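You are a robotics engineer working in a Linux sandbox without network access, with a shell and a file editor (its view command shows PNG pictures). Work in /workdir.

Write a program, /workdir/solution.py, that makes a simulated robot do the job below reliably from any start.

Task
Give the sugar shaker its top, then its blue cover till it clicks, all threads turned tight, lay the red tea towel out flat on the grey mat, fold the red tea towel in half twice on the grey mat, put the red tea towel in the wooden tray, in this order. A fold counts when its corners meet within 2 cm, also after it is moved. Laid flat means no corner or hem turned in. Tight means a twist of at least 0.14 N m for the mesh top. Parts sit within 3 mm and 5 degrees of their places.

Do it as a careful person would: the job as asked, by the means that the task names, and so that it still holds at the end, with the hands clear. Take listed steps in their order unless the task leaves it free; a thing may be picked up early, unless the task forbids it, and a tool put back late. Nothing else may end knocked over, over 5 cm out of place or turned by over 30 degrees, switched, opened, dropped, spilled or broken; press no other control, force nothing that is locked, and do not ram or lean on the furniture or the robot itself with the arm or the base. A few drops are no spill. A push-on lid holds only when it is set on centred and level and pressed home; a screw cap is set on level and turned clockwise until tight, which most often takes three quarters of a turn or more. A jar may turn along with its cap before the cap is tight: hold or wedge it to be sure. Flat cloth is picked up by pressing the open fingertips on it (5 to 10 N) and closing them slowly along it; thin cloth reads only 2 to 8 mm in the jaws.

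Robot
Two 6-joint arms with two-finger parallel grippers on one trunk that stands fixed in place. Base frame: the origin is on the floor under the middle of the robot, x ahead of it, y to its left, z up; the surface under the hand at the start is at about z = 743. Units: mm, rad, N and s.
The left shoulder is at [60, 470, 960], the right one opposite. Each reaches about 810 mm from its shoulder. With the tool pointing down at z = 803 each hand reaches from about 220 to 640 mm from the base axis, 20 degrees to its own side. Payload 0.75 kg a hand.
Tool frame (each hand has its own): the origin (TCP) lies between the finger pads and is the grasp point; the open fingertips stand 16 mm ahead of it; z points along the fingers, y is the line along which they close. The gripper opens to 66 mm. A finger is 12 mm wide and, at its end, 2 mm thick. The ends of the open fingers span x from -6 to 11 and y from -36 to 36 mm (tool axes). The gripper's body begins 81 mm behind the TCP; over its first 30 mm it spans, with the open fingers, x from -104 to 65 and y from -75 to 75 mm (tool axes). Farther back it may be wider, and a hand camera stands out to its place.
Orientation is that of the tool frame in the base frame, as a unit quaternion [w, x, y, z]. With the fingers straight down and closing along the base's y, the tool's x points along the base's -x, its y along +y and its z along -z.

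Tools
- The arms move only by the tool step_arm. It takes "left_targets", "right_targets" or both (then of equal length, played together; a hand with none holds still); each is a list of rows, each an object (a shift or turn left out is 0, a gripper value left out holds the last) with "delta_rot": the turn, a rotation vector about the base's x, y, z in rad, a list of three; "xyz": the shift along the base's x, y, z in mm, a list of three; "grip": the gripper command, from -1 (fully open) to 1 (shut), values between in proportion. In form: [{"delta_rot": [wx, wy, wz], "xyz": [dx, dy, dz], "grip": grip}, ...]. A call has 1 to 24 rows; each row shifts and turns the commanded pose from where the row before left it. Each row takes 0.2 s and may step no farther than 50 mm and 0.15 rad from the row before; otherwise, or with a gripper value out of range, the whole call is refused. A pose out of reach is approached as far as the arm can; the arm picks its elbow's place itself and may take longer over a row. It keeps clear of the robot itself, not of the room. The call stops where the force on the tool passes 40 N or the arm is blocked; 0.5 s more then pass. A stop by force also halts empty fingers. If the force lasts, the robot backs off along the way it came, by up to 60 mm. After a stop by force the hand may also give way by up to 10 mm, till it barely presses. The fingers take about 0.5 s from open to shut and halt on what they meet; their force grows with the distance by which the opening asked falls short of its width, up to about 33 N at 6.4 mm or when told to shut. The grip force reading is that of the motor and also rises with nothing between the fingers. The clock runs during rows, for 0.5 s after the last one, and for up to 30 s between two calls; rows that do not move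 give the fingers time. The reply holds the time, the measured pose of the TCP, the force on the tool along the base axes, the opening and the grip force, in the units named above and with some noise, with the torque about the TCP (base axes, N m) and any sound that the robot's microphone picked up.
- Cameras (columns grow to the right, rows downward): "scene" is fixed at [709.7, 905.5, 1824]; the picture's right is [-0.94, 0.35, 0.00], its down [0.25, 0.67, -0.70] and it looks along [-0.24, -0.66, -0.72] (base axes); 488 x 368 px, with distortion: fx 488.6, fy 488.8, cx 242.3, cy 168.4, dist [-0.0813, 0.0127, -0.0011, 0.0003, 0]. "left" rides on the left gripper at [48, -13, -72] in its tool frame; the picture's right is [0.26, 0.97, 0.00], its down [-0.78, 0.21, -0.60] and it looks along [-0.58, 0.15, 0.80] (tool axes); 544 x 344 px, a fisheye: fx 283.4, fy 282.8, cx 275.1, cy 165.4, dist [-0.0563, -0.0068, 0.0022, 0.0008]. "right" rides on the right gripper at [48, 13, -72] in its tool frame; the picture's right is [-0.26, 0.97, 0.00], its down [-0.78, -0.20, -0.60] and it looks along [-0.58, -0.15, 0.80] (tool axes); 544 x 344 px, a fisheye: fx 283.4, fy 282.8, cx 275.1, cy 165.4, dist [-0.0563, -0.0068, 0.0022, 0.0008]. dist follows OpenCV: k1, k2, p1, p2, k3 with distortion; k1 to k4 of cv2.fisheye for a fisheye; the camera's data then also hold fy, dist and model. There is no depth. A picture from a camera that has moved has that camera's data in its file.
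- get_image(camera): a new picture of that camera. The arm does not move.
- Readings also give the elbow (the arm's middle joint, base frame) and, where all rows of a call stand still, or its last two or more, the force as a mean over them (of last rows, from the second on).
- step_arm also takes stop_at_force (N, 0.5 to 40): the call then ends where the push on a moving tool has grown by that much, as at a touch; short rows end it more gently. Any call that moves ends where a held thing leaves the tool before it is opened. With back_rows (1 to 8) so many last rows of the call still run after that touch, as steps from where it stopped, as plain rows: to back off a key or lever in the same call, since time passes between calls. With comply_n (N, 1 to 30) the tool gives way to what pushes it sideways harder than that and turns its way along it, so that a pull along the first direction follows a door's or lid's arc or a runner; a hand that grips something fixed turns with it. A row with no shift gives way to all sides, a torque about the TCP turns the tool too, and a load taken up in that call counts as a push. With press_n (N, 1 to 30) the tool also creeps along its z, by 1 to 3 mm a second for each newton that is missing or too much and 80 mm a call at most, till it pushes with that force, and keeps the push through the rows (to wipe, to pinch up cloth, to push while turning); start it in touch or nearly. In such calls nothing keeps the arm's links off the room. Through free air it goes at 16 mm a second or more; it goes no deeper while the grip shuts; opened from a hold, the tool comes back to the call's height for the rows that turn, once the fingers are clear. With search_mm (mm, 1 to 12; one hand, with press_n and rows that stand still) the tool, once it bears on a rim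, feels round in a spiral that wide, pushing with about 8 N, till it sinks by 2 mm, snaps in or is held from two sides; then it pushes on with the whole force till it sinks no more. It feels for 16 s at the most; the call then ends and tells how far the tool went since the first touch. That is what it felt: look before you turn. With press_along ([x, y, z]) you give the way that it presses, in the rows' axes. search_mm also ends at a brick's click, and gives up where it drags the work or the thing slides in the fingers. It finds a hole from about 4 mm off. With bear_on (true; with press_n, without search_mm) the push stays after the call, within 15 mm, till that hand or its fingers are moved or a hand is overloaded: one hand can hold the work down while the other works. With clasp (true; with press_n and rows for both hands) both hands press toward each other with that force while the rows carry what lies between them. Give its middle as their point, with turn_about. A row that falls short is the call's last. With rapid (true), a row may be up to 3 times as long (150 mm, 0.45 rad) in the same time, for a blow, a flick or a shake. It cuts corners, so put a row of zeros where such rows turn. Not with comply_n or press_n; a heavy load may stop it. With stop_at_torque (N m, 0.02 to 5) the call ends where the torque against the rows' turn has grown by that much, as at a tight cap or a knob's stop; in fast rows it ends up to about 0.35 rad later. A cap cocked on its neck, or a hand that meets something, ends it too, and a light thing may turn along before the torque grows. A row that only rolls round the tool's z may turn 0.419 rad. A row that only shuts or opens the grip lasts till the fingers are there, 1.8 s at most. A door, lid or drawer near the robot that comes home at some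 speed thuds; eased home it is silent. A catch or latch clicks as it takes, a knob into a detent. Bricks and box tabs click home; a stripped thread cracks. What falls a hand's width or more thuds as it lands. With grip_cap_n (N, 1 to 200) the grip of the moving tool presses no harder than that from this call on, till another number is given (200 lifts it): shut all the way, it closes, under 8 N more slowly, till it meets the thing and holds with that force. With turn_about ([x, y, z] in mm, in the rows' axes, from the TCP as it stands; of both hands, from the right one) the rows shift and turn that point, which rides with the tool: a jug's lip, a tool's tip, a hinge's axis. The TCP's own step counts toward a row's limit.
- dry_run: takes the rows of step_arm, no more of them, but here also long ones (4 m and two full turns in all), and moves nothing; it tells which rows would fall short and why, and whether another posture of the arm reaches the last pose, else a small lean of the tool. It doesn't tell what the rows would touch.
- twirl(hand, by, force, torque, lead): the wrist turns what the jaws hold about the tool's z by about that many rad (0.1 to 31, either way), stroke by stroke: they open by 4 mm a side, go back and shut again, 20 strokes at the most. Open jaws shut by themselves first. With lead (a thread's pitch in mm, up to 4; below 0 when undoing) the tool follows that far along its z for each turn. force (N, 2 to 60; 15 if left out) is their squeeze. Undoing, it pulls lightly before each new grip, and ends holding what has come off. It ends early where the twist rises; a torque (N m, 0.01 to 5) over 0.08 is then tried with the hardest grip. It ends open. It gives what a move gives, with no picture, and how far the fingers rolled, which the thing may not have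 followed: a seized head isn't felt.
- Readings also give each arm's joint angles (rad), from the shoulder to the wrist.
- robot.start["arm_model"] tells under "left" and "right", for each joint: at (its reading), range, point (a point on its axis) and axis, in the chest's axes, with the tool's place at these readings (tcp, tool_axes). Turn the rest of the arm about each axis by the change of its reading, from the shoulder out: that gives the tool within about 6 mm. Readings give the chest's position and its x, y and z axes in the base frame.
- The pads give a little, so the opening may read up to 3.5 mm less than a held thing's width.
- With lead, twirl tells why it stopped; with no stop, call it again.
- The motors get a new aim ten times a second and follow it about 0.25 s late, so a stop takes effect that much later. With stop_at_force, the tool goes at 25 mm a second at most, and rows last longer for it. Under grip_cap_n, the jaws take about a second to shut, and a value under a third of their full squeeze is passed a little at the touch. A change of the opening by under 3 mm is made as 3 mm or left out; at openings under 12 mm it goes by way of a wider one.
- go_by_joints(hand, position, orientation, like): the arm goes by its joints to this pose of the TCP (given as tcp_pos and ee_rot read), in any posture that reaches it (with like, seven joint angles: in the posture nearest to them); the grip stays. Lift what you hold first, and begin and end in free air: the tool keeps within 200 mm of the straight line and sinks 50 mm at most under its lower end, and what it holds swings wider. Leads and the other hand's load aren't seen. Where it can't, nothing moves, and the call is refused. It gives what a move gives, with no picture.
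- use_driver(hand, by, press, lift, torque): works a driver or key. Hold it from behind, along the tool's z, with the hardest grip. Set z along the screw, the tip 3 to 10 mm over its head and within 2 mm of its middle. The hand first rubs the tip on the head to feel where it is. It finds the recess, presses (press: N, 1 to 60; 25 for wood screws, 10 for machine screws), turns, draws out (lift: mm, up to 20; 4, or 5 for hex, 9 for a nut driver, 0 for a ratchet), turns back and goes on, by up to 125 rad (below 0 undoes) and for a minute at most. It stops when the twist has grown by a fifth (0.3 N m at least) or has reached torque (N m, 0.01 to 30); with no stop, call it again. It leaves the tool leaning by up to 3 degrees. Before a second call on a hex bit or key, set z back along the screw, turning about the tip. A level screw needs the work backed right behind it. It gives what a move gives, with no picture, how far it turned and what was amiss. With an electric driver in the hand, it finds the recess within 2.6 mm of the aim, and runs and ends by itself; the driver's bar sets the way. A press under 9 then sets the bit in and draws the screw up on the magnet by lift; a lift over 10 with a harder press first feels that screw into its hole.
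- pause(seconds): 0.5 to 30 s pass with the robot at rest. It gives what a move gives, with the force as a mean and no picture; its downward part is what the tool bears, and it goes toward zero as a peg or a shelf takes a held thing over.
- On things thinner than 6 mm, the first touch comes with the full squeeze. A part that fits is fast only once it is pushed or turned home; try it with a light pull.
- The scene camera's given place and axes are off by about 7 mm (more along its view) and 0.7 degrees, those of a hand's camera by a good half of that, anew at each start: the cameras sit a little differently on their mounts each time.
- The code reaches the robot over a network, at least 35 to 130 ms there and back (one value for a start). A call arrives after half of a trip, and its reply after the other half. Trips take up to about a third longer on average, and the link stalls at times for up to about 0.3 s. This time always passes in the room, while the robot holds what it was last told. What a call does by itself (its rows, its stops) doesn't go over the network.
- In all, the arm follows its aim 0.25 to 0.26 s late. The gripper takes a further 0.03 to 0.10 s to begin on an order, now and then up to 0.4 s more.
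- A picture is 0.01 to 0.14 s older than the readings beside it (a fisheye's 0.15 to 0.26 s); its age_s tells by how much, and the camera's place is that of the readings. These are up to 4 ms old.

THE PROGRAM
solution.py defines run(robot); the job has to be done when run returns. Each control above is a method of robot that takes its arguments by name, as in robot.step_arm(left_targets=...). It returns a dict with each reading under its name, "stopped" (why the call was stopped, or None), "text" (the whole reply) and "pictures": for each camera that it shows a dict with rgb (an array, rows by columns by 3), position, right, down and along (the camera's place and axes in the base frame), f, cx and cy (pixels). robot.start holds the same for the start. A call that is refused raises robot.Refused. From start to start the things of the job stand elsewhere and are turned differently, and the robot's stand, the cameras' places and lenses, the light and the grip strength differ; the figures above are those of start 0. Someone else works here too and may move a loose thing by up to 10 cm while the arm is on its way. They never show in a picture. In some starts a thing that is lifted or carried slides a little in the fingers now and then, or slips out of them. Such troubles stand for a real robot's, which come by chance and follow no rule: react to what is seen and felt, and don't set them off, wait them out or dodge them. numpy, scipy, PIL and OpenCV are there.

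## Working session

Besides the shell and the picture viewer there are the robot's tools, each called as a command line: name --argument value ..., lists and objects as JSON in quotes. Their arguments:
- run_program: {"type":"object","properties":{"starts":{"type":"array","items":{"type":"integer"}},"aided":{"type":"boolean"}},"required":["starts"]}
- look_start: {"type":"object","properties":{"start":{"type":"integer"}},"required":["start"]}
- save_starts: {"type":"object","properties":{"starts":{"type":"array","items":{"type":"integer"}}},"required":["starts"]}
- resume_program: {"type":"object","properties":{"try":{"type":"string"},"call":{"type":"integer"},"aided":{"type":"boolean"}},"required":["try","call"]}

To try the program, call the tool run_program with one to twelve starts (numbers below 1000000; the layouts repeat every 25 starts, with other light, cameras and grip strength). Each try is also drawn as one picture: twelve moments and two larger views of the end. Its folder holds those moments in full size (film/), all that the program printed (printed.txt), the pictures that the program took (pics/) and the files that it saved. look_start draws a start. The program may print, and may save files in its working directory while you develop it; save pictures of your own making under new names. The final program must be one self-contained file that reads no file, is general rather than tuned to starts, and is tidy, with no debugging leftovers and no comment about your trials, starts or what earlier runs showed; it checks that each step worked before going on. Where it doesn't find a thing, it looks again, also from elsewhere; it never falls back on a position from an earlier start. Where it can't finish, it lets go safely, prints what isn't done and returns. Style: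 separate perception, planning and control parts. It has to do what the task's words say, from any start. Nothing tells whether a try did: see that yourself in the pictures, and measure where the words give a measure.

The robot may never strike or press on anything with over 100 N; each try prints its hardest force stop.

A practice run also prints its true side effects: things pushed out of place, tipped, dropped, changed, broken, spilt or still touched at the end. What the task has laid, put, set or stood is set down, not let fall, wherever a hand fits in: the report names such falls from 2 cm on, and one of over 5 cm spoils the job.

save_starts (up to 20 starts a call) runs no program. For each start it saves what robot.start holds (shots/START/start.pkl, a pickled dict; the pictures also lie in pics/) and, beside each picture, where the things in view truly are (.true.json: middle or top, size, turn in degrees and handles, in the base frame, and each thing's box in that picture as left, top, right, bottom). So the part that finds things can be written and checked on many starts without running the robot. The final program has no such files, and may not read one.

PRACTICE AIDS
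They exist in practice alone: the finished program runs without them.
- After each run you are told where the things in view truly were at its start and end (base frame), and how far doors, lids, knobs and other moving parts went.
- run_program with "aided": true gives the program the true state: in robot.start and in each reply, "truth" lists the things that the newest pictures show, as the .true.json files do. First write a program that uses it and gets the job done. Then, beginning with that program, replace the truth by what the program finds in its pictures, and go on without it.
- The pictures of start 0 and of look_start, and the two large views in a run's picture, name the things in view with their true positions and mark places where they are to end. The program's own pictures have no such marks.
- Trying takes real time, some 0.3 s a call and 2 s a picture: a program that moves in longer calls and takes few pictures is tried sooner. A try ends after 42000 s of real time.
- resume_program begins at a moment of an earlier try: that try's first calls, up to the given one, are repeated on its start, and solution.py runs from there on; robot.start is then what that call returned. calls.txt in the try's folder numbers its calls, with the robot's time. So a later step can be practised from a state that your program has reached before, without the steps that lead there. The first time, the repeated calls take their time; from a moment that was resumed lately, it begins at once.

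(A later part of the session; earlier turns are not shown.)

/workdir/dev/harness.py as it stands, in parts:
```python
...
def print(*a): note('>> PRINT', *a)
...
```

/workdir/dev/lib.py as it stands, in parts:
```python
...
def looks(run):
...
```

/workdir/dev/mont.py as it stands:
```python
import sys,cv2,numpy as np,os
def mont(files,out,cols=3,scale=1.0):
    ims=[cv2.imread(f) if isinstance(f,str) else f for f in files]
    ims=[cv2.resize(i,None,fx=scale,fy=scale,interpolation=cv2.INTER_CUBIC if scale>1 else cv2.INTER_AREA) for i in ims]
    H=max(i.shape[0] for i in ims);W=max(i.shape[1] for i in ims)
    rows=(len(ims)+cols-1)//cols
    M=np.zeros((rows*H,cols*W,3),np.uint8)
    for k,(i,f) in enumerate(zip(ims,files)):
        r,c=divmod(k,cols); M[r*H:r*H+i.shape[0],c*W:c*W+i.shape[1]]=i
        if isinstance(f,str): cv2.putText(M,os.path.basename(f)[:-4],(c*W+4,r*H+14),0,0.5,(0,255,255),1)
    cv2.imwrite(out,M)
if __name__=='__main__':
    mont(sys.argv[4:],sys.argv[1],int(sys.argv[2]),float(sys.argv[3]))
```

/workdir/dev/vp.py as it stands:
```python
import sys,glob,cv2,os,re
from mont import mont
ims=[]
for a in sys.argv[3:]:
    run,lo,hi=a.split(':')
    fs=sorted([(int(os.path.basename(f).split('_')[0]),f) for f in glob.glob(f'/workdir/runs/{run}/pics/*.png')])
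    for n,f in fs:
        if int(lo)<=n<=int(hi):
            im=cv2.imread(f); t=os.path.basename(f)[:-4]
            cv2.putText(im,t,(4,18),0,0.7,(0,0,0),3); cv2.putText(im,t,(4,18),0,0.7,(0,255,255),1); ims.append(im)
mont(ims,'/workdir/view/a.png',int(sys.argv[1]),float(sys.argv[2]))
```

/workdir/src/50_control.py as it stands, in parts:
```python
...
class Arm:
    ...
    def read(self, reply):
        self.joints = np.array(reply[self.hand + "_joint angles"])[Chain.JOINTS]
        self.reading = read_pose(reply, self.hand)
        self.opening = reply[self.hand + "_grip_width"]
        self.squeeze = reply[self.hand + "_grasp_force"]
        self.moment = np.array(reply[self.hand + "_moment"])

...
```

View /workdir/view/a.png

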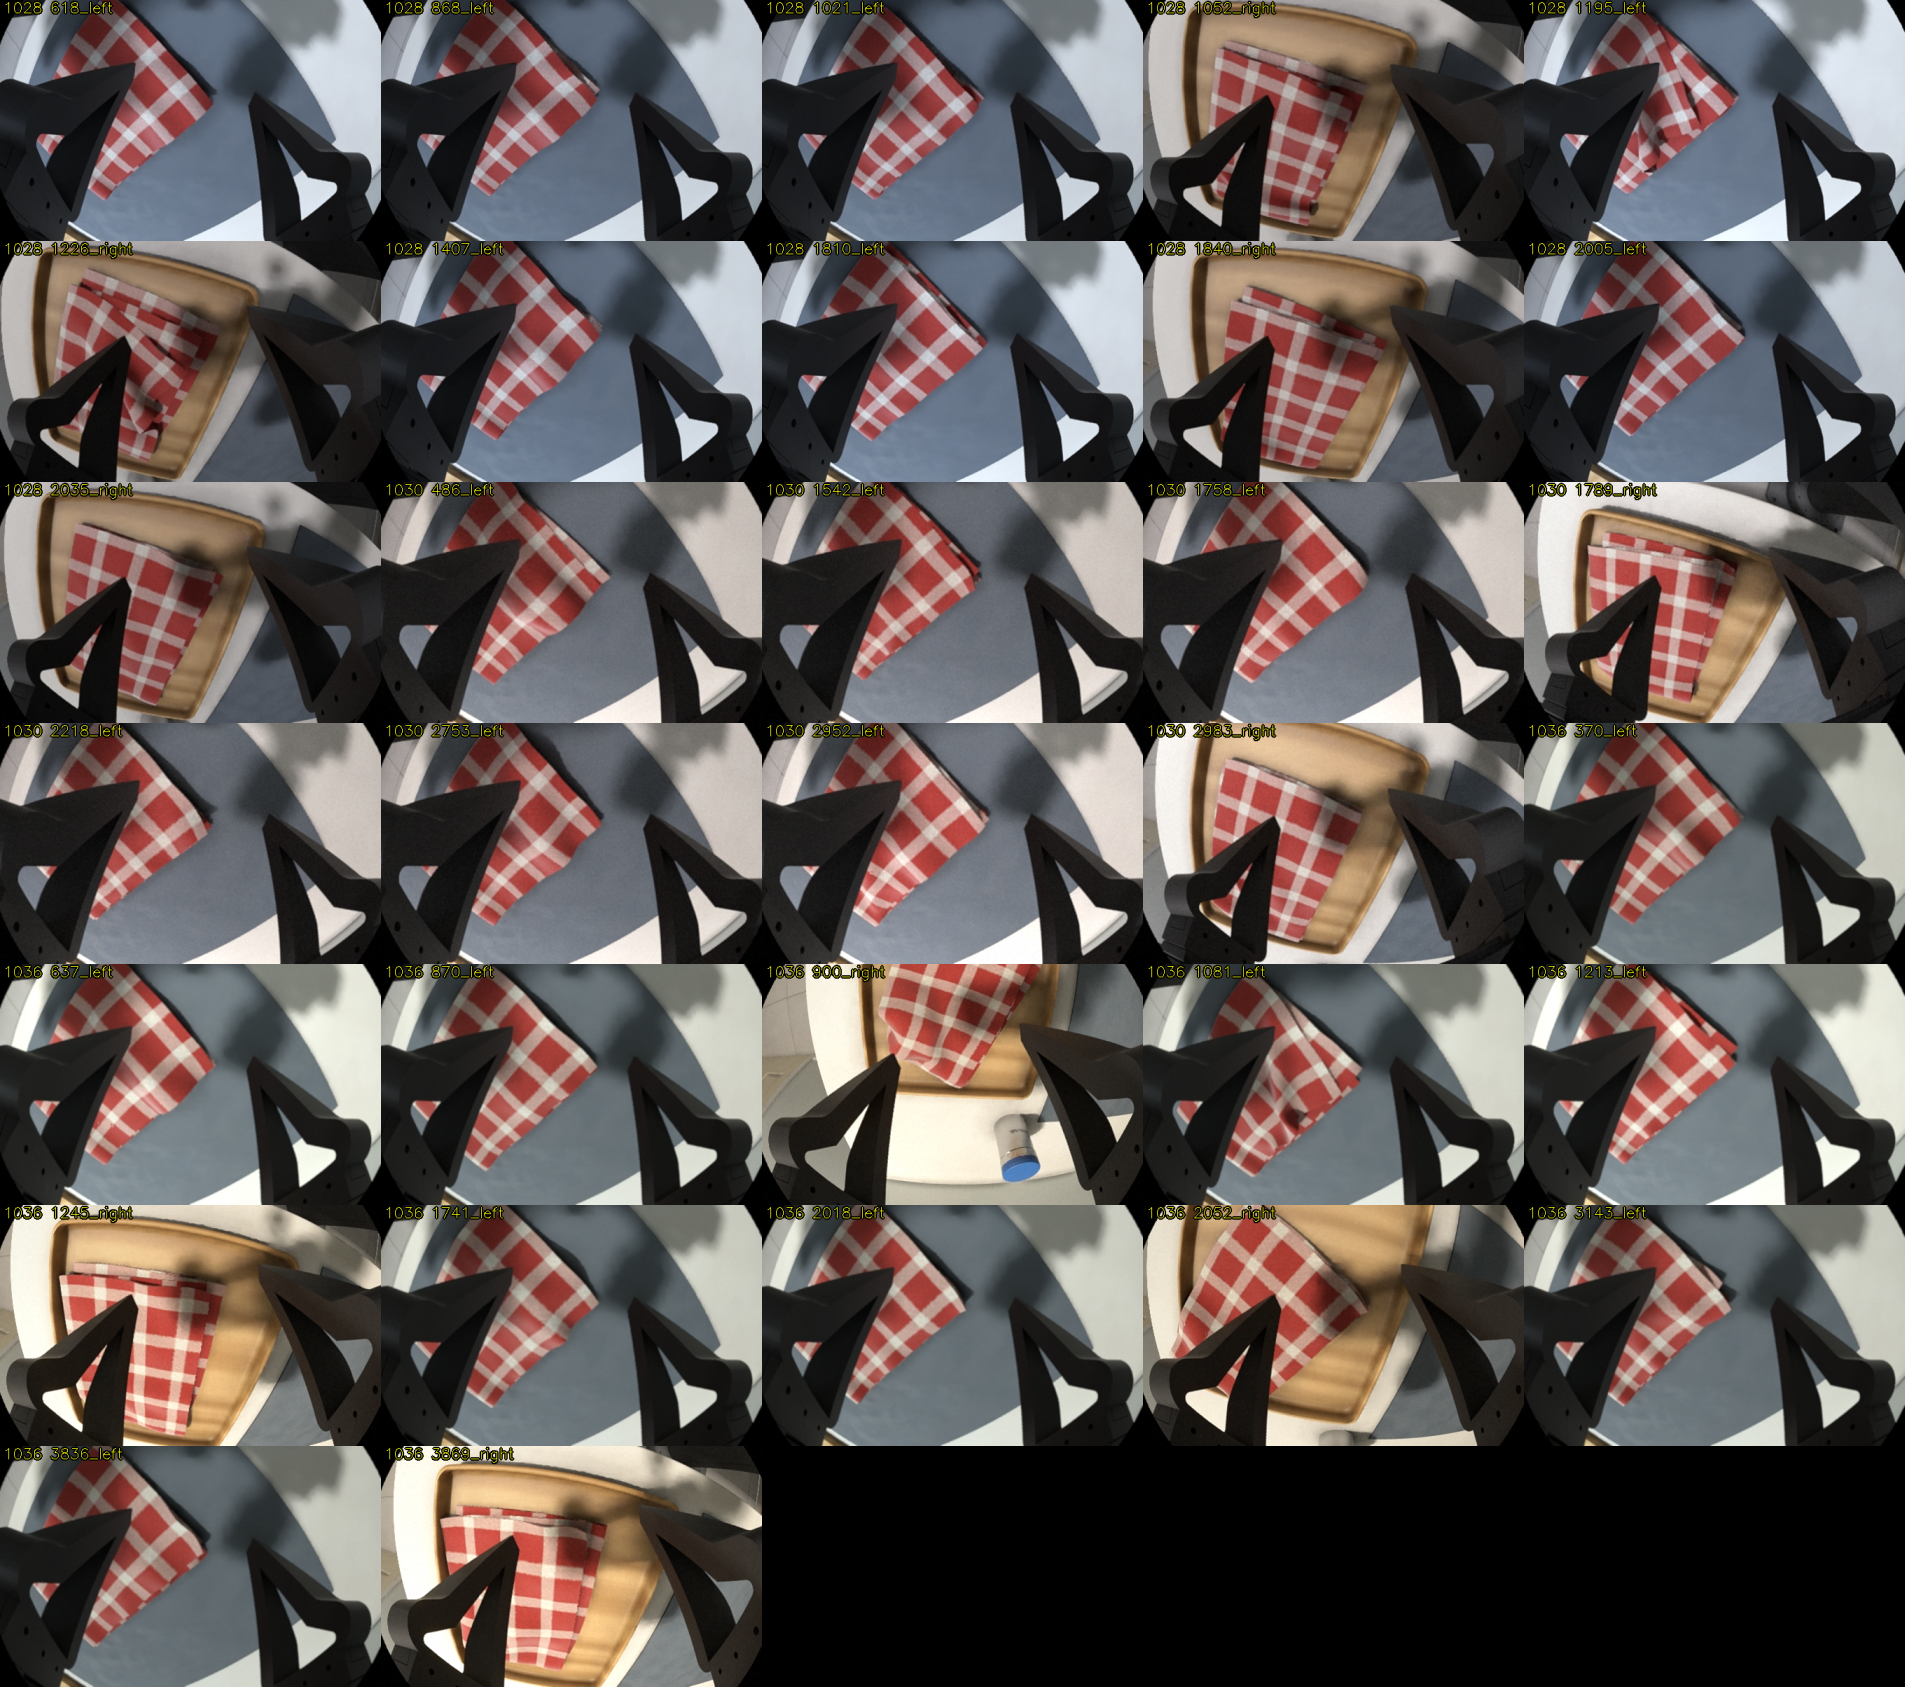

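```bash
cd /workdir/dev; python3 vp.py 4 0.85 142_start1037:165:205; sed -n 165,200p ../runs/142_start1037/calls.txt | tr '\n' ';'; cat harness.py hooks.py hooks2.py | head -150
```

```text
165 240.1 s step_arm;166 241.7 s step_arm;167 243.3 s step_arm;168 245.0 s step_arm;169 245.8 s step_arm;170 246.8 s step_arm;171 247.9 s step_arm;172 249.2 s step_arm;173 251.2 s step_arm;174 251.3 s get_image;175 253.4 s step_arm;176 253.5 s get_image;177 257.0 s step_arm;178 257.1 s get_image;179 259.2 s step_arm;180 259.3 s get_image;181 262.2 s step_arm;182 265.6 s step_arm;183 265.7 s get_image;184 267.8 s step_arm;185 267.9 s get_image;186 271.3 s step_arm;187 272.4 s pause;188 272.5 s get_image;189 275.9 s step_arm;190 276.1 s get_image;191 278.1 s step_arm;192 278.2 s get_image;193 280.8 s step_arm;194 283.8 s step_arm;195 283.9 s get_image;196 286.0 s step_arm;197 286.1 s get_image;198 288.8 s step_arm;199 292.4 s step_arm;200 292.6 s get_image;
# ---------------------------------------------------------------- development harness
import pickle, time, traceback, os, sys
np.set_printoptions(precision=1, suppress=True, linewidth=200)
LOOKS = []
LOGF = open('log.txt', 'w')
STATE = {'truth': None, 'calls': 0, 't': 0.0}
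def print(*a): note('>> PRINT', *a)
def note(*a):
    LOGF.write(' '.join(map(str, (f"[{STATE['calls']} {STATE['t']:.0f}s]", *a))) + '\n'); LOGF.flush()
def thing(name):
    return [t for t in STATE['truth'] if t['name'] == name][0]
def brief():
    out = []
    for t in STATE['truth'] or []:
        if t['name'] == 'red tea towel':
            out.append(f"towel own {np.array(t['own_corners']).astype(int).tolist()} top {t['top_z']} open {t['lies_open']}")
        elif t['name'] in ('shaker can', 'mesh top', 'blue cover'):
            out.append(f"{t['name'].split()[1]} {np.array(t['centre']).astype(int).tolist()} y{t['yaw']:.0f} t{t['tilt']}")
    return ' | '.join(out)
class Spy:
    def __init__(self, robot):
        self._r = robot; self.start = robot.start; self.Refused = robot.Refused
        STATE['truth'] = robot.start.get('truth')
    def __getattr__(self, name):
        f = getattr(self._r, name)
        def call(**kw):
            t0 = time.time()
            r = f(**kw)
            STATE['calls'] += 1; STATE['t'] = r.get('time_s', STATE['t'])
            if r.get('truth'):
                old = {t['name']: t for t in STATE['truth'] or []}; old.update({t['name']: t for t in r['truth']}); STATE['truth'] = list(old.values())
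            if name != 'get_image':
                extra = [l for l in r['text'].split('\n') if not l.startswith(('time_s', 'left_', 'right_', 'chest', 'left joints', 'right joints'))]
                opts = {k: v for k, v in kw.items() if not k.endswith('targets')}
                hands = [h for h in HANDS if h + '_targets' in kw or kw.get('hand') == h or name == 'pause']
                note('   .', name, opts or '', [len(kw[k]) for k in kw if k.endswith('targets')], f'{time.time()-t0:.1f}s', *[f"{h[0]} p{r[h+'_tcp_pos']} F{r[h+'_wrist_force']} M{r[h+'_moment']} w{r[h+'_grip_width']} g{r[h+'_grasp_force']}" for h in hands if h+'_tcp_pos' in r], *extra, r['stopped'] and 'STOP:' + r['stopped'] or '')
            return r
        return call
def caller():
    f = sys._getframe(2)
    while f.f_code.co_name.startswith('<') or f.f_code.co_name in ('look_down', 'look_twice', 'g'): f = f.f_back
    return f.f_code.co_name
_look = Rig.look
def _logged_look(self, name, **kw):
    c = _look(self, name, **kw)
    d = copy.copy(c).__dict__.copy(); d['rgb'] = cv2.imencode('.jpg', c.rgb.astype(np.uint8)[..., ::-1], [1, 96, cv2.IMWRITE_JPEG_SAMPLING_FACTOR, cv2.IMWRITE_JPEG_SAMPLING_FACTOR_444])[1]; d['clear'] = cv2.imencode('.png', (c.clear > 0.5).astype(np.uint8))[1]
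    LOOKS.append(dict(name=name, cam=d, truth=STATE['truth'], call=STATE['calls'], tag=STATE.get('tag') or caller(), mat=self.calibration.mat.copy(),
                      poses={h: a.pose for h, a in self.arms.items()}, opening={h: a.opening for h, a in self.arms.items()}))
    note('look', len(LOOKS) - 1, name, LOOKS[-1]['tag'], brief())
    return c
Rig.look = _logged_look
def snap(rig, tag, *names):
    STATE['tag'] = tag
    out = [rig.look(n) for n in names]
    STATE['tag'] = ''
    return out
def save_cal(rig):
    c = rig.calibration
    pickle.dump(dict(start={k: v for k, v in rig.robot.start.items() if k != 'pictures'} | {'pictures': {k: dict(v) for k, v in rig.robot.start['pictures'].items()}},
                     offsets=c.offsets, mounts=c.mounts, mat=c.mat), open('cal.pkl', 'wb'))
    note('cal', c.mat, c.offsets['left'] * 1000, c.offsets['right'] * 1000, c.mounts['left'][:3], c.mounts['right'][:3])
def resumed(robot, folder):
    d = pickle.load(open(f'/workdir/runs/{folder}/cal.pkl', 'rb'))
    robot.start = d['start']; rig = Rig(robot); c = rig.calibration
    c.offsets, c.mounts, c.mat = d['offsets'], d['mounts'], d['mat']
    r = rig.pause()
    for a in rig.arms.values():
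        a.force = np.array(r[a.hand + '_wrist_force'])
        _, axes, points = a.chain.links(a.joints)
        a.lead = np.clip(-np.array([0.008, 0.0125, 0.009, 0, 0.02, 0]) * np.r_[np.cross(axes[:3], points[4] - points[:3]) @ a.force / 1000, axes[3:] @ a.moment], -0.025, 0.025)
    save_cal(rig)
    return rig
def run(robot):
    try:
        experiment(Spy(robot))
    except BaseException as e:
        note(traceback.format_exc()); sys.stdout.write('EXC ' + repr(e)[:200] + '\n')
    finally:
        pickle.dump(LOOKS, open('looks.pkl', 'wb'))
def variant():
    import re
    return int(re.search(r'start(\d+)', os.getcwd()).group(1))
RIG = []
def to_cal(points):
    m = thing('grey mat'); true = frame(m['top'], turn(np.radians(m['yaw'] + 90) * UP))
    return carry(mat_frame(RIG[-1].calibration.mat) @ inverse(true), points)
_init = Rig.__init__
def _kept(self, robot): _init(self, robot); RIG.append(self)
Rig.__init__ = _kept
def corners():
    return to_cal(np.array(thing('red tea towel')['own_corners'], float))
def cs(): return corners().astype(int).tolist()
def hook(name, after=None):
    f = globals()[name]
    def g(*a, **k):
        try:
            r = f(*a, **k)
        except Failure as e:
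            note('>> <', name, 'FAILED', e); raise
        note('>> <', name, after(r, *a) if after else '')
        return r
    globals()[name] = g
def grips(rig, look=True):
    if look and STATE['truth']: snap(rig, 'truth', 'scene')
    out = []
    for h, a in rig.arms.items():
        if a.opening < 30:
            d = length(corners() - a.tip) if STATE['truth'] else np.zeros(1)
            out.append(f"{h[0]}:w{a.opening} tip{a.tip.astype(int)} c{d.argmin()}@{d.min():.0f}")
    return ' '.join(out)
def run_number():
    import re
    return int(re.search(r'/(\d+)_[^/]*$', os.getcwd()).group(1))
def tell(rig, tag, *cams):
    snap(rig, tag, *(cams or ('scene',)))
    t = thing('red tea towel')
    note('>>', tag, cs(), 'top', t['top_z'], 'open', t['lies_open'], grips(rig, False))
def named_corners():
    c = corners(); m = c.mean(0)
    return {(f, h): int(np.argmax((c - m)[:, 0] * (1 if f == 'far' else -1) + (c - m)[:, 1] * SIDE[h])) for f in ('far', 'near') for h in HANDS}
V = open('/workdir/dev/variant').read().split()
def spread4():
    c = corners(); return max(length(a - b) for a in c for b in c).round(1)
def pairs():
    c = corners(); return (c[0] - c[1]).round().tolist(), (c[3] - c[2]).round().tolist()
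def sides():
    c = corners(); return length(c - np.roll(c, -1, 0)).round().astype(int).tolist()
def finger_pose(point, axes, opening):
    s = -np.sign(axes[2, 1]) or 1.0
    return frame(np.asarray(point, float) - axes[:3, :3] @ (TIP + [0, s * opening / 2, 0]), axes[:3, :3])
hook("pinch", lambda r, rig, poses, *a: f"{r} aim {[carry(p, TIP).astype(int) for p in poses.values() if p is not None]} lean {[round(float(np.arccos(-p[2,2])),2) for p in poses.values() if p is not None]} {grips(rig)}")
hook('catch_lowest_corner', lambda r, rig, *a: f"span {r:.0f} {grips(rig)}")
hook('stretch_diagonal'); hook('draw_over_edges')
hook('lay_by_hem', lambda r, rig, end: end)
def ctext(c): return [(k.tip.round().astype(int).tolist(), round(float(k.bluntness))) for k in c.values()]
def truth_line():
    if not STATE['truth']: return ''
    t = thing('red tea towel'); return f"TRUE {cs()} {sides()} top {t['top_z']} open {t['lies_open']} spread {spread4()}"
_corners = ClothMap.corners
def _logged_corners(self):
    c = _corners(self)
    place, miss = fit_rectangle(c, TOWEL_SIZE)
    extra = f"miss {miss:.0f} dent {self.dent(place, TOWEL_SIZE):.0f}" if self.share > 0.7 else ''
    note('>> SURVEY', extra, [round(float(k.bluntness)) for k in c.values()], [x.round().tolist() for x in side_lengths(c)], truth_line()); return c
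ClothMap.corners = _logged_corners
hook('flaps', lambda r, cam, *a: f"{ {h: round(float(v), 2) for h, v in r[1].items()} }")
hook('smooth_towel', lambda r, *a: 'FLAT' if r else 'gave up')
hook('fold_lengthwise', lambda r, rig, *a: (STATE['truth'] and snap(rig, 'strip', 'scene'), 'STRIP ' + truth_line())[1])
hook('pin_end', lambda r, rig, *a: (STATE['truth'] and snap(rig, 'pin', 'left'), str(rig.arms['left'].tip.round()) + truth_line())[1])
```

View /workdir/view/a.png

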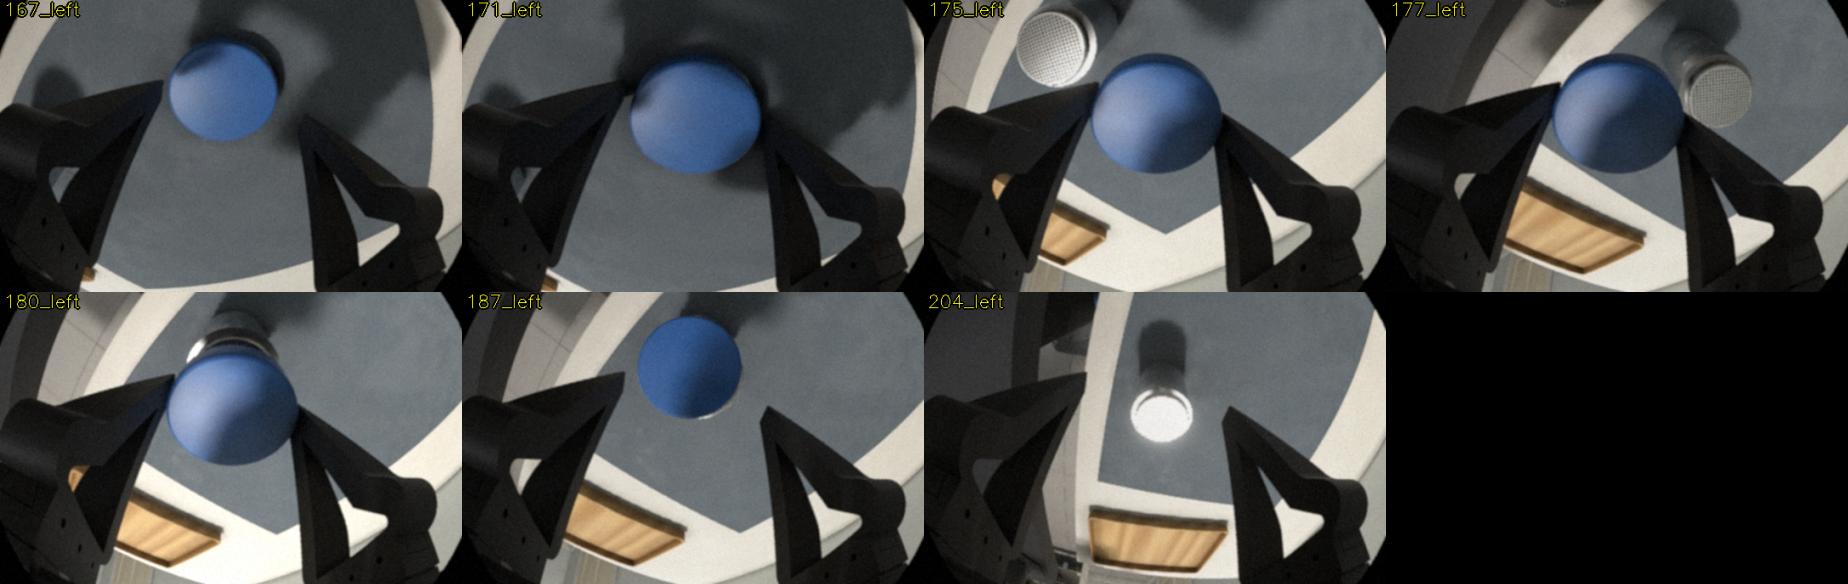

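```bash
cd /workdir/runs; ls -d 13[2-9]_* 14[01]_* | sed 's/_.*//' | uniq -c | tr '\n' ' '; echo; for d in 13[2-9]_* 14[01]_* 12[0-9]_*; do [ -f $d/log.txt ] && grep -A8 "'press_n': 8.0" $d/log.txt | grep -E "press_n': 8.0|fit_part blue|look" | sed -E 's/.*press_n.: 8.0.*l p(\[[^]]*\]).*(w[0-9.]+).*/P \1 \2/; s/.*\| (cover [^|]*).*/ \1/; s/.*fit_part//' | tr '\n' ' ' | cut -c1-230 | sed "s/^/$d /" ; done | head -60
```

```text
      2 132       1 133       1 134       1 135       1 136      12 137      12 138       4 139       1 140       1 141 
132_start1014 P [325.5, 5.4, 847.6] w54.5  cover [325, 0, 834] y-90 t0  
132_start1016 P [324.6, -1.6, 843.8] w55.0  cover [322, -4, 836] y-130 t0   blue cover 0.0 score 0.90 at [322.6  -6.  829.5] guess [323.1  -6.2 829. ] 
137_start400 P [323.8, -1.8, 844.8] w54.3  cover [323, -2, 836] y-54 t0   blue cover 0.0 score 0.87 at [322.   -2.4 829.6] guess [322.8  -3.7 829. ] 
137_start401 P [319.4, -20.4, 848.0] w54.3  cover [324, -12, 836] y-71 t0   blue cover 0.0 score 0.91 at [327.   -6.1 831. ] guess [327.3  -7.8 829. ] 
137_start404 P [320.1, -5.6, 846.8] w54.8  cover [322, -4, 836] y-135 t0   blue cover 0.0 score 0.90 at [318.3  -5.2 830.1] guess [318.8  -5.  829. ] 
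137_start406 P [321.8, -10.5, 845.2] w54.4  cover [323, -3, 836] y-162 t0   blue cover 0.0 score 0.89 at [321.5  -2.3 829.9] guess [321.7  -2.5 829. ] 
137_start407 P [324.2, -3.4, 848.8] w54.6  cover [325, -4, 836] y-120 t0   blue cover 0.0 score 0.88 at [327.2  -1.8 830.3] guess [327.2  -3.1 829. ] 
137_start409 P [322.0, -9.0, 845.6] w54.9  cover [323, -9, 834] y-155 t0  
137_start410 P [323.0, -7.1, 847.1] w54.8  cover [325, -7, 836] y-104 t0   blue cover 0.0 score 0.89 at [325.8  -3.7 830. ] guess [326.8  -4.9 829. ] 
138_start412 P [322.1, -4.7, 852.6] w55.1  cover [322, -5, 839] y-64 t9   blue cover 0.0 score 0.92 at [323.8  -3.7 833.9] guess [325.6  -4.5 829. ] 
138_start413 P [382.1, -1.1, 845.4] w55.1  cover [381, -6, 836] y-56 t0   blue cover 0.0 score 0.90 at [379.6  -7.6 829.5] guess [380.6  -8.1 829. ] 
138_start414 P [324.3, 3.9, 845.7] w54.7  cover [324, -1, 836] y-114 t0   blue cover 0.0 score 0.91 at [319.8  -3.1 829.7] guess [320.5  -4.1 829. ] 
138_start415 P [322.0, -16.3, 847.3] w54.9  cover [325, -6, 836] y-105 t0   blue cover 0.0 score 0.90 at [322.3  -4.7 830.8] guess [323.3  -6.7 829. ] 
138_start416 P [327.3, 2.6, 844.6] w54.8  cover [325, 1, 836] y-124 t0   blue cover 0.0 score 0.90 at [325.8  -1.9 829.3] guess [326.8  -2.9 829. ] 
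138_start417 P [323.9, -6.4, 850.9] w55.2  cover [325, 0, 836] y-155 t0   blue cover 0.0 score 0.90 at [321.7   1.9 828.7] guess [324.2  -2.6 829. ] 
138_start418 P [322.1, -1.9, 852.9] w54.4  cover [320, -5, 839] y-93 t10   blue cover 0.0 score 0.89 at [321.1  -6.9 833.7] guess [323.7  -8.5 829. ] 
138_start419 P [318.7, -6.4, 845.1] w54.5  cover [323, -2, 836] y-75 t0   blue cover 0.0 score 0.89 at [317.6  -1.7 830.2] guess [318.1  -3.2 829. ] 
138_start420 P [331.1, 12.3, 846.6] w55.0  cover [323, 3, 836] y-152 t0   blue cover 0.0 score 0.91 at [330.8  -1.2 829.8] guess [331.6  -1.5 829. ] 
138_start421 P [327.9, -1.9, 855.0] w55.0  cover [324, -6, 836] y-58 t0   blue cover 0.0 score 0.89 at [329.5  -4.9 831. ] guess [331.7  -6.9 829. ] 
138_start422 P [322.1, -0.4, 846.1] w54.8  cover [320, -2, 836] y-94 t0   blue cover 0.0 score 0.89 at [326.7  -2.1 830.1] guess [328.   -3.4 829. ] 
138_start423 P [320.0, 3.5, 850.6] w54.8  cover [322, -1, 836] y-135 t0   blue cover 0.0 score 0.90 at [317.7  -0.6 831.2] guess [317.9  -1.6 829. ] 
139_start427 P [317.8, -10.5, 849.4] w54.9  cover [319, -9, 836] y-147 t0   blue cover 0.0 score 0.90 at [316.   -7.6 830.9] guess [316.7  -8.3 829. ] 
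139_start442 P [318.5, -4.5, 851.8] w54.6  cover [320, -2, 839] y-120 t10   blue cover 0.0 score 0.89 at [316.9  -1.2 832.3] guess [319.4  -2.2 829. ] 
139_start445 P [328.4, 14.4, 847.5] w54.6  cover [321, 4, 836] y-141 t0  
139_start447 P [323.0, -3.9, 847.2] w54.8  cover [322, -7, 836] y-109 t0   blue cover 0.0 score 0.90 at [324.7  -6.2 830.4] guess [325.8  -7.  829. ] 
141_start1016 P [324.5, -0.4, 842.7] w54.6  cover [322, -3, 836] y-138 t0   blue cover 0.0 score 0.90 at [323.2  -5.1 830. ] guess [324.5  -5.6 829. ] 
124_start304 P [322.7, -2.9, 848.0] w54.8  cover [325, 1, 836] y-133 t0  
124_start305 P [324.4, -7.4, 850.0] w54.5  cover [325, -4, 836] y-120 t0  
124_start307 P [325.7, -5.0, 855.5] w54.6  cover [328, -5, 836] y-114 t0  
124_start308 P [321.1, -3.5, 847.6] w54.8  cover [323, -4, 836] y-114 t0  
124_start326 P [320.7, -19.2, 848.3] w54.4  cover [325, -10, 836] y-72 t0  
124_start338 P [375.7, 1.1, 848.8] w54.9  cover [375, -4, 836] y-54 t0  
125_start350 P [325.8, -5.9, 849.1] w54.5  cover [324, -6, 836] y-51 t0  
125_start351 P [316.7, -17.6, 856.1] w54.4  cover [320, -5, 836] y-71 t0  
125_start352 P [323.2, -3.5, 857.3] w54.9  cover [324, -2, 839] y-126 t9  
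125_start353 P [323.6, 1.3, 844.1] w54.4  cover [323, -1, 836] y-70 t0  
125_start354 P [321.2, -4.9, 846.8] w54.9  cover [322, 1, 836] y-134 t0  
125_start355 P [321.9, -3.8, 845.4] w54.8  cover [324, -1, 834] y-122 t0  
125_start356 P [319.5, -11.6, 845.7] w54.3  cover [321, -4, 834] y-161 t0  
125_start357 P [322.6, -3.5, 850.0] w54.4  cover [323, -4, 836] y-118 t0  
125_start358 P [323.2, -6.4, 849.0] w54.9  cover [324, -5, 836] y-113 t0  
125_start359 P [320.9, -6.0, 845.7] w54.5  cover [322, -7, 836] y-162 t0  
125_start363 P [366.7, -24.1, 845.3] w55.1  cover [364, -25, 836] y-53 t0  
```

```bash
cd /workdir/dev; python3 vp.py 5 0.7 142_start1031:40:110
```

```text
(no output)
```

View /workdir/view/a.png

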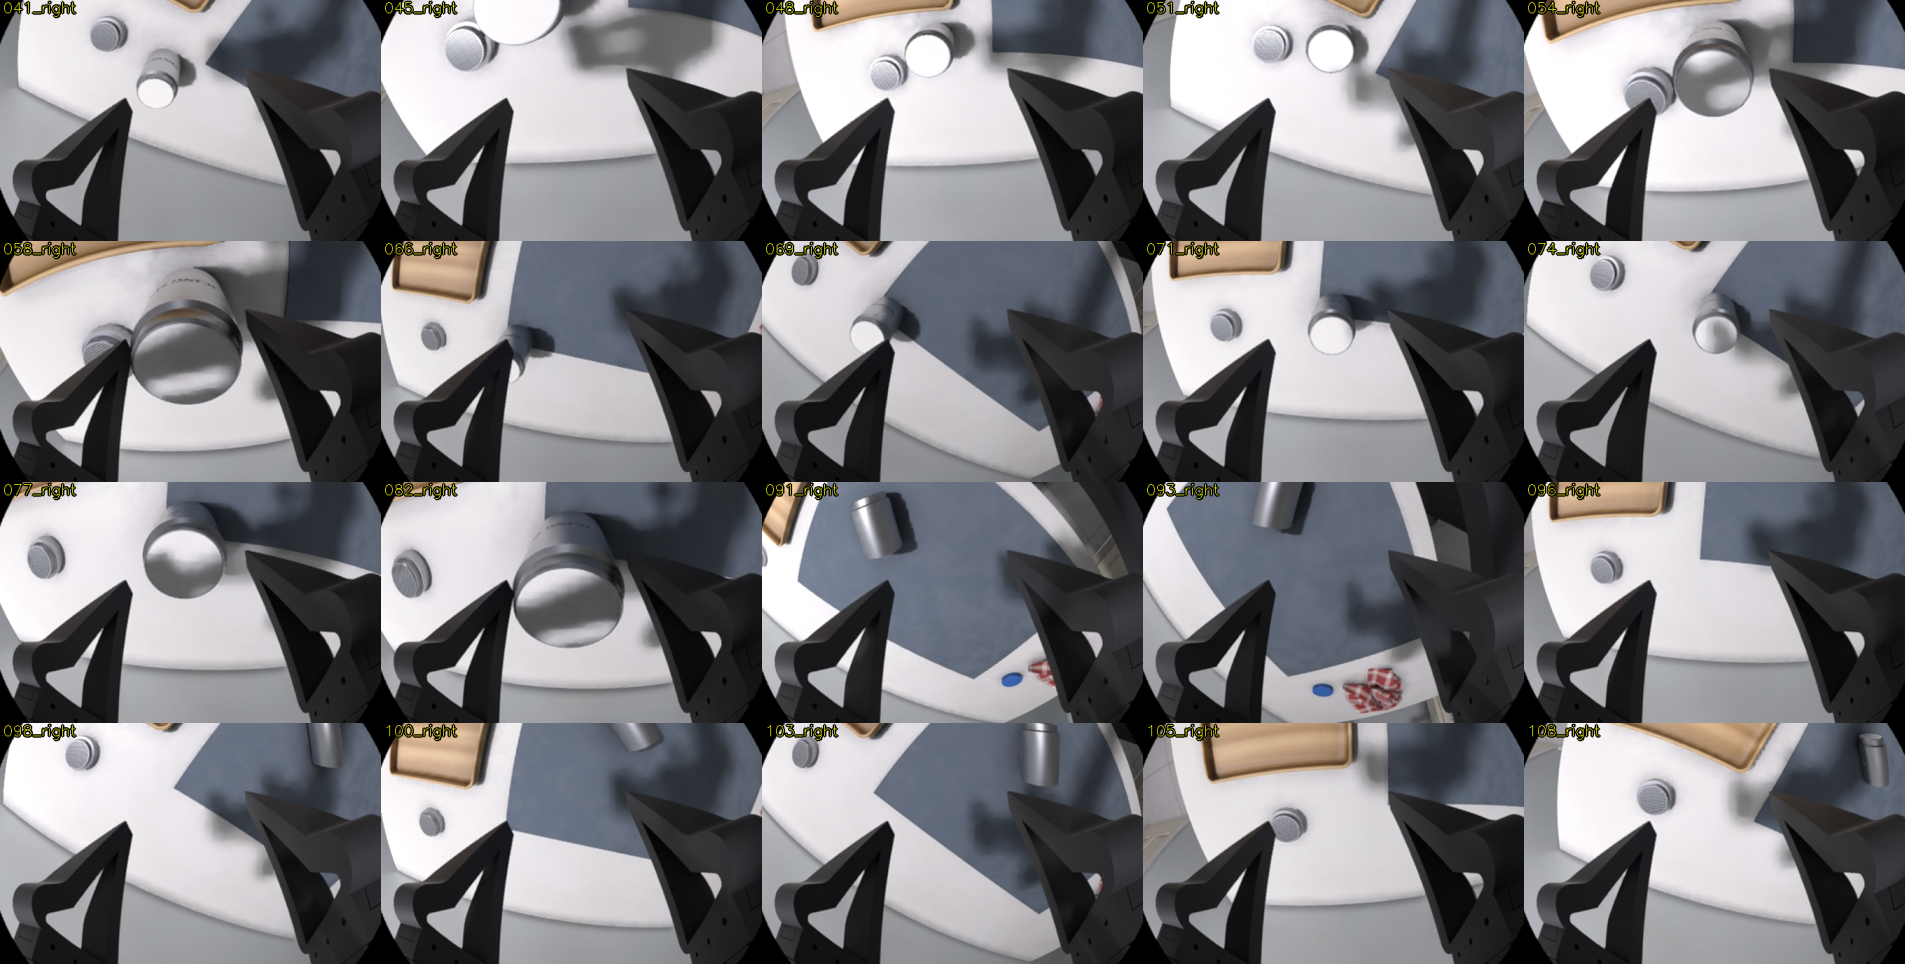

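```bash
cd /workdir/dev; cat > bias.py <<'E'
import glob,pickle,re,numpy as np
np.set_printoptions(precision=1,suppress=True,linewidth=200)
out=[]
for d in sorted(glob.glob('../runs/13[2-9]_*')+glob.glob('../runs/14[01]_*')):
    try: L=pickle.load(open(d+'/looks.pkl','rb')); lines=open(d+'/log.txt').read().split('\n')
    except Exception: continue
    for i,l in enumerate(lines):
        if "'press_n': 8.0" in l:
            back=lines[max(0,i-14):i]
            g=lambda s:np.array(re.search(r'at \[([^]]*)\]',s)[1].split(),float)
            try:
                cov=[s for s in back if 'fit_part blue' in s][-1]; top=[s for s in back if 'fit_part mesh' in s][-1]
                k=int(re.search(r'look (\d+)',[s for s in back if 'seat_in_hand' in s][-1])[1])
            except IndexError: continue
            T={t['name']:t for t in L[k]['truth']}
            true=np.array(T['blue cover']['centre'])-T['mesh top']['centre']-[0,0,6.5-10.5]
            meas=g(cov)-g(top)
            R=L[k]['poses']['left'][:3,:3]
            T2={t['name']:t for t in L[k+1]['truth']}
            ps=[np.array(eval(re.search(r'l p(\[[^]]*\])',s)[1])) for s in lines[i-6:i+1] if ' l p[' in s]
            e=(true-meas)@R
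            out.append(e)
            print(d[8:], 'err(tool)',e,'tilt after',T2['blue cover']['tilt'],'after',(np.array(T2['blue cover']['centre'])-T2['mesh top']['centre'])@R, 'score',re.search(r'score (\S+)',top)[1],'descent',(ps[-2]-ps[-3])@R,'press',(ps[-1]-ps[-2])@R)
print(np.mean(out,0),np.std(out,0))
E
python3 bias.py
```

```text
132_start1014 err(tool) [ 1.  -0.3 -2.2] tilt after 0 after [ 0. -0. -9.] score 0.64 descent [-1.   1.7 10.1] press [-0.3  0.7  7.7]
132_start1016 err(tool) [ 0.3  0.7 -1.3] tilt after 0 after [ -0.5   0.9 -11. ] score 0.67 descent [ 0.3 -0.4 11.9] press [-1.8  0.   4.1]
137_start400 err(tool) [ 1.3  0.6 -0.6] tilt after 0 after [ -0.  -0. -11.] score 0.68 descent [-1.6  0.6  8.6] press [0.3 0.2 5.9]
137_start401 err(tool) [ 0.6 -0.6 -1.2] tilt after 0 after [  0.   0. -11.] score 0.63 descent [-0.8 -0.2  7.8] press [-2.3  0.3  5.5]
137_start404 err(tool) [ 1.  -0.8 -0.7] tilt after 0 after [  0.1  -0.  -11. ] score 0.66 descent [ 1.7  1.5 10.4] press [-0.6  0.2  4.4]
137_start406 err(tool) [-0.   0.7 -1. ] tilt after 0 after [  1.4  -0.4 -11. ] score 0.66 descent [ 2.7  1.1 15.2] press [-0.9  0.2  3.1]
137_start407 err(tool) [-0.5  0.3 -0.4] tilt after 0 after [  0.9   0.5 -11. ] score 0.61 descent [ 0.6  0.3 11.4] press [-1.2  0.1  4.1]
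137_start409 err(tool) [-0.5  0.1 -0.5] tilt after 0 after [ 0.1 -0.  -9. ] score 0.66 descent [ 1.  -0.  12.1] press [-1.4 -0.3  3.7]
137_start410 err(tool) [ 1.2 -0.8 -1.5] tilt after 0 after [  0.2   0.  -11. ] score 0.65 descent [-1.4  0.4  6.4] press [-1.   0.3  9.7]
138_start412 err(tool) [ 1.5 -2.2 -2.5] tilt after 9 after [  2.4  -2.2 -14. ] score 0.71 descent [ 0.6  1.  11.7] press [-1.  -0.1  1.2]
138_start413 err(tool) [ 0.9  0.3 -1.4] tilt after 0 after [  0.7  -0.8 -11. ] score 0.59 descent [ 0.2  0.5 10.2] press [-0.4  0.1  6.8]
138_start414 err(tool) [ 1.1  0.6 -1.4] tilt after 0 after [  0.1  -0.  -11. ] score 0.64 descent [ 0.3 -1.1  9.3] press [-1.  -0.4  5.8]
138_start415 err(tool) [ 0.6  0.1 -0.2] tilt after 0 after [  0.1   0.  -11. ] score 0.67 descent [-0.4 -0.4 10. ] press [-1.4  0.2  5.8]
138_start416 err(tool) [ 1.1 -0.3 -2.6] tilt after 0 after [ -0.1   0.  -11. ] score 0.66 descent [-3.  -0.9 10.3] press [-1.7  0.3  6.1]
138_start417 err(tool) [ 0.8 -0.6 -3.4] tilt after 0 after [  0.1  -0.1 -11. ] score 0.66 descent [-5.5  1.3  3. ] press [-1.4  0.7  5.6]
138_start418 err(tool) [ 1.9 -1.5 -4.6] tilt after 10 after [  1.3  -2.6 -14. ] score 0.60 descent [ 2.4 -2.3 10. ] press [-2.2  0.6  1.9]
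138_start419 err(tool) [ 0.  -0.7 -0.8] tilt after 0 after [  0.7  -0.9 -11. ] score 0.69 descent [ 0.6 -0.3 10.5] press [-1.2  0.2  6.2]
138_start420 err(tool) [ 0.1  0.5 -1.2] tilt after 0 after [  0.   0. -11.] score 0.64 descent [ 0.6  0.7 12.1] press [-0.9  0.2  3.3]
138_start421 err(tool) [-0.1 -0.5 -0.7] tilt after 0 after [  1.    0.5 -11. ] score 0.60 descent [-0.8  1.   9.3] press [-2.  -0.8  0.4]
138_start422 err(tool) [ 0.7 -0.4 -1.5] tilt after 0 after [  0.   0. -11.] score 0.63 descent [ 0.8  0.9 12.5] press [-0.9 -0.   3.7]
138_start423 err(tool) [ 0.5 -0.4 -1.9] tilt after 0 after [ -0.8  -0.5 -11. ] score 0.66 descent [-0.3 -0.3 12.5] press [-0.7 -0.   4.7]
139_start427 err(tool) [-0.3  0.7 -1.8] tilt after 0 after [ -0.  -0. -11.] score 0.63 descent [-1.5  0.9  4.4] press [-3.   0.   6.9]
139_start442 err(tool) [ 2.1 -1.8 -3.9] tilt after 10 after [  2.   -3.5 -14. ] score 0.61 descent [-0.9 -0.3  7.4] press [-1.2  0.   3.4]
139_start445 err(tool) [ 0.   0.6 -2.6] tilt after 0 after [ -0.7  -0.5 -11. ] score 0.65 descent [ 1.7 -0.4 12.8] press [-0.9 -0.   4.4]
139_start447 err(tool) [ 0.6 -0.8 -2.5] tilt after 0 after [  0.   0. -11.] score 0.65 descent [-0.2  0.2 11.5] press [-1.1 -0.1  6.4]
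141_start1016 err(tool) [ 0.3 -0.9 -3.6] tilt after 0 after [ -0.  -0. -11.] score 0.65 descent [ 0.3  1.4 11.3] press [-0.9  0.9  5.9]
[ 0.6 -0.3 -1.8] [0.7 0.8 1.1]
```

```bash
cd /workdir/dev; grep -l "imdecode" *.py | head; grep -n "imdecode" -B6 -A8 $(grep -l "imdecode" *.py | head -1) | head -50; sed -n 1,95p ../src/10_camera.py
```

```text
lib.py
6-np.set_printoptions(precision=2,suppress=True,linewidth=200)
7-def bgr(a): return np.clip(a[...,::-1],0,255).astype(np.uint8).copy()
8-def looks(run):
9-    L=pickle.load(open(f'/workdir/runs/{run}/looks.pkl','rb'))
10-    for l in L:
11-        c=Camera.__new__(Camera); c.__dict__.update(l['cam'])
12:        if c.rgb.ndim<3: c.rgb=cv2.imdecode(c.rgb,1)[...,::-1]; c.clear=cv2.imdecode(c.clear,0)
13-        c.rgb=c.rgb.astype(np.float32); c.clear=c.clear.astype(np.float32); l['cam']=c
14-        l['T']={t['name']:t for t in l['truth'] or []}
15-        if 'red tea towel' in l['T'] and 'grey mat' in l['T']:
16-            m=l['T']['grey mat']; true=frame(m['top'],turn(np.radians(m['yaw']+90)*UP)); l['to_cal']=mat_frame(l['mat'])@inverse(true)
17-            l['corners']=carry(l['to_cal'],np.array(l['T']['red tea towel']['own_corners']))
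18-    return L
19-def label(im,t):
20-    cv2.putText(im,t,(4,14),0,0.5,(0,0,0),3); cv2.putText(im,t,(4,14),0,0.5,(0,255,255),1); return im

# ======================================================================================
# Perception: cameras and pictures
# ======================================================================================

class Camera:
    """One picture together with the lens and the place it was taken from."""

    def __init__(self, picture):
        self.rgb = np.asarray(picture["rgb"], np.float32)
        axes = np.array([picture["right"], picture["down"], picture["along"]]).T
        self.pose = frame(picture["position"], Rotation.from_matrix(axes).as_matrix())
        self.focal = np.array([picture["f"], picture.get("fy", picture["f"])])
        self.centre = np.array([picture["cx"], picture["cy"]])
        self.dist = np.array(picture.get("dist", np.zeros(5)), float)
        self.fisheye = picture.get("model") == "fisheye"
        self.clear = np.ones(self.rgb.shape[:2], np.float32)

    @property
    def position(self):
        return self.pose[:3, 3]

    def placed(self, pose):
        camera = copy.copy(self)
        camera.pose = pose
        return camera

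    def project(self, points):
        local, k = (np.asarray(points, float) - self.position) @ self.pose[:3, :3], self.dist
        if self.fisheye:
            radius = np.hypot(local[..., 0], local[..., 1]) + 1e-9
            angle = np.arctan2(radius, local[..., 2])
            square = np.minimum(angle * angle, 2.6)
            gain = 1 + square * (k[0] + square * (k[1] + square * (k[2] + square * k[3])))
            xy = local[..., :2] * (angle * gain / radius)[..., None]
        else:
            xy = local[..., :2] / np.maximum(local[..., 2:], 1.0)
            x, y = xy[..., 0], xy[..., 1]
            square = np.minimum(x * x + y * y, 2.0)
            gain = 1 + square * (k[0] + square * (k[1] + square * k[4]))
            xy = xy * gain[..., None] + np.stack([2 * k[2] * x * y + k[3] * (square + 2 * x * x),
                                                  k[2] * (square + 2 * y * y) + 2 * k[3] * x * y], -1)
        return xy * self.focal + self.centre

    def sees(self, pixels):
        """Whether these pixels lie in the picture and are not hidden by the robot."""
        return sample(self.clear, pixels) > 0.99

    def mask(self, points):
        """Marks what the hull of these points hides."""
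        pixels = np.clip(self.project(points), -3000, 3000).astype(np.int32)
        self.clear = cv2.fillPoly(self.clear.copy(), [cv2.convexHull(pixels)], 0.0)

    def mask_fingers(self, tool, opening):
        """Marks the lens's dark rim and the fingers of the tool that carries this camera."""
        self.clear = cv2.circle(np.zeros_like(self.clear), tuple(self.centre.astype(int).tolist()),
                                int(0.95 * self.focal[0]), 1.0, -1)
        edges = np.vstack([np.linspace(a, b, 5) for a, b in itertools.combinations(FINGER_HULL, 2)])
        for side in (1, -1):
            self.mask(carry(tool, (edges + [0, opening / 2, 0]) * [1, side, 1]))

    def mask_balls(self, centres, radii):
        for centre, radius in zip(centres, radii):
            sight = unit(centre - self.position)
            if sight @ self.pose[:3, 2] > 0.2:
                across = radius * unit(np.cross(sight, [0.01, 0.02, 1.0]))
                self.mask([centre + turn(sight * angle) @ across for angle in np.arange(0, 6.2, 0.52)])


def disc(radius):
    return cv2.getStructuringElement(cv2.MORPH_ELLIPSE, (2 * int(radius) + 1,) * 2)


def sample(image, pixels):
    """Interpolated values of an image at pixels of any array shape; 0 outside of it."""
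    pixels = np.asarray(pixels, np.float32)
    flat = np.clip(pixels.reshape(-1, 2), -9, 9999)
    padded = np.vstack([flat, np.zeros((-len(flat) % 512 or (0 if len(flat) else 512), 2), np.float32)])
    values = cv2.remap(image, padded.reshape(-1, 512, 2), None, cv2.INTER_LINEAR)
    return values.reshape(len(padded), -1)[:len(flat)].reshape(pixels.shape[:-1] + image.shape[2:])


class Grid:
    """A level raster over the table: rows run along x, columns along y."""

    def __init__(self, area, step):
        self.origin, self.step = np.array([area[0], area[2]]), step
        self.xy = np.stack(np.meshgrid(np.arange(area[0], area[1], step), np.arange(area[2], area[3], step),
                                       indexing="ij"), -1)

    def cell(self, points):
        """Column and row of points."""
        return ((np.asarray(points)[..., :2] - self.origin) / self.step)[..., ::-1]

    def place(self, cells):
```

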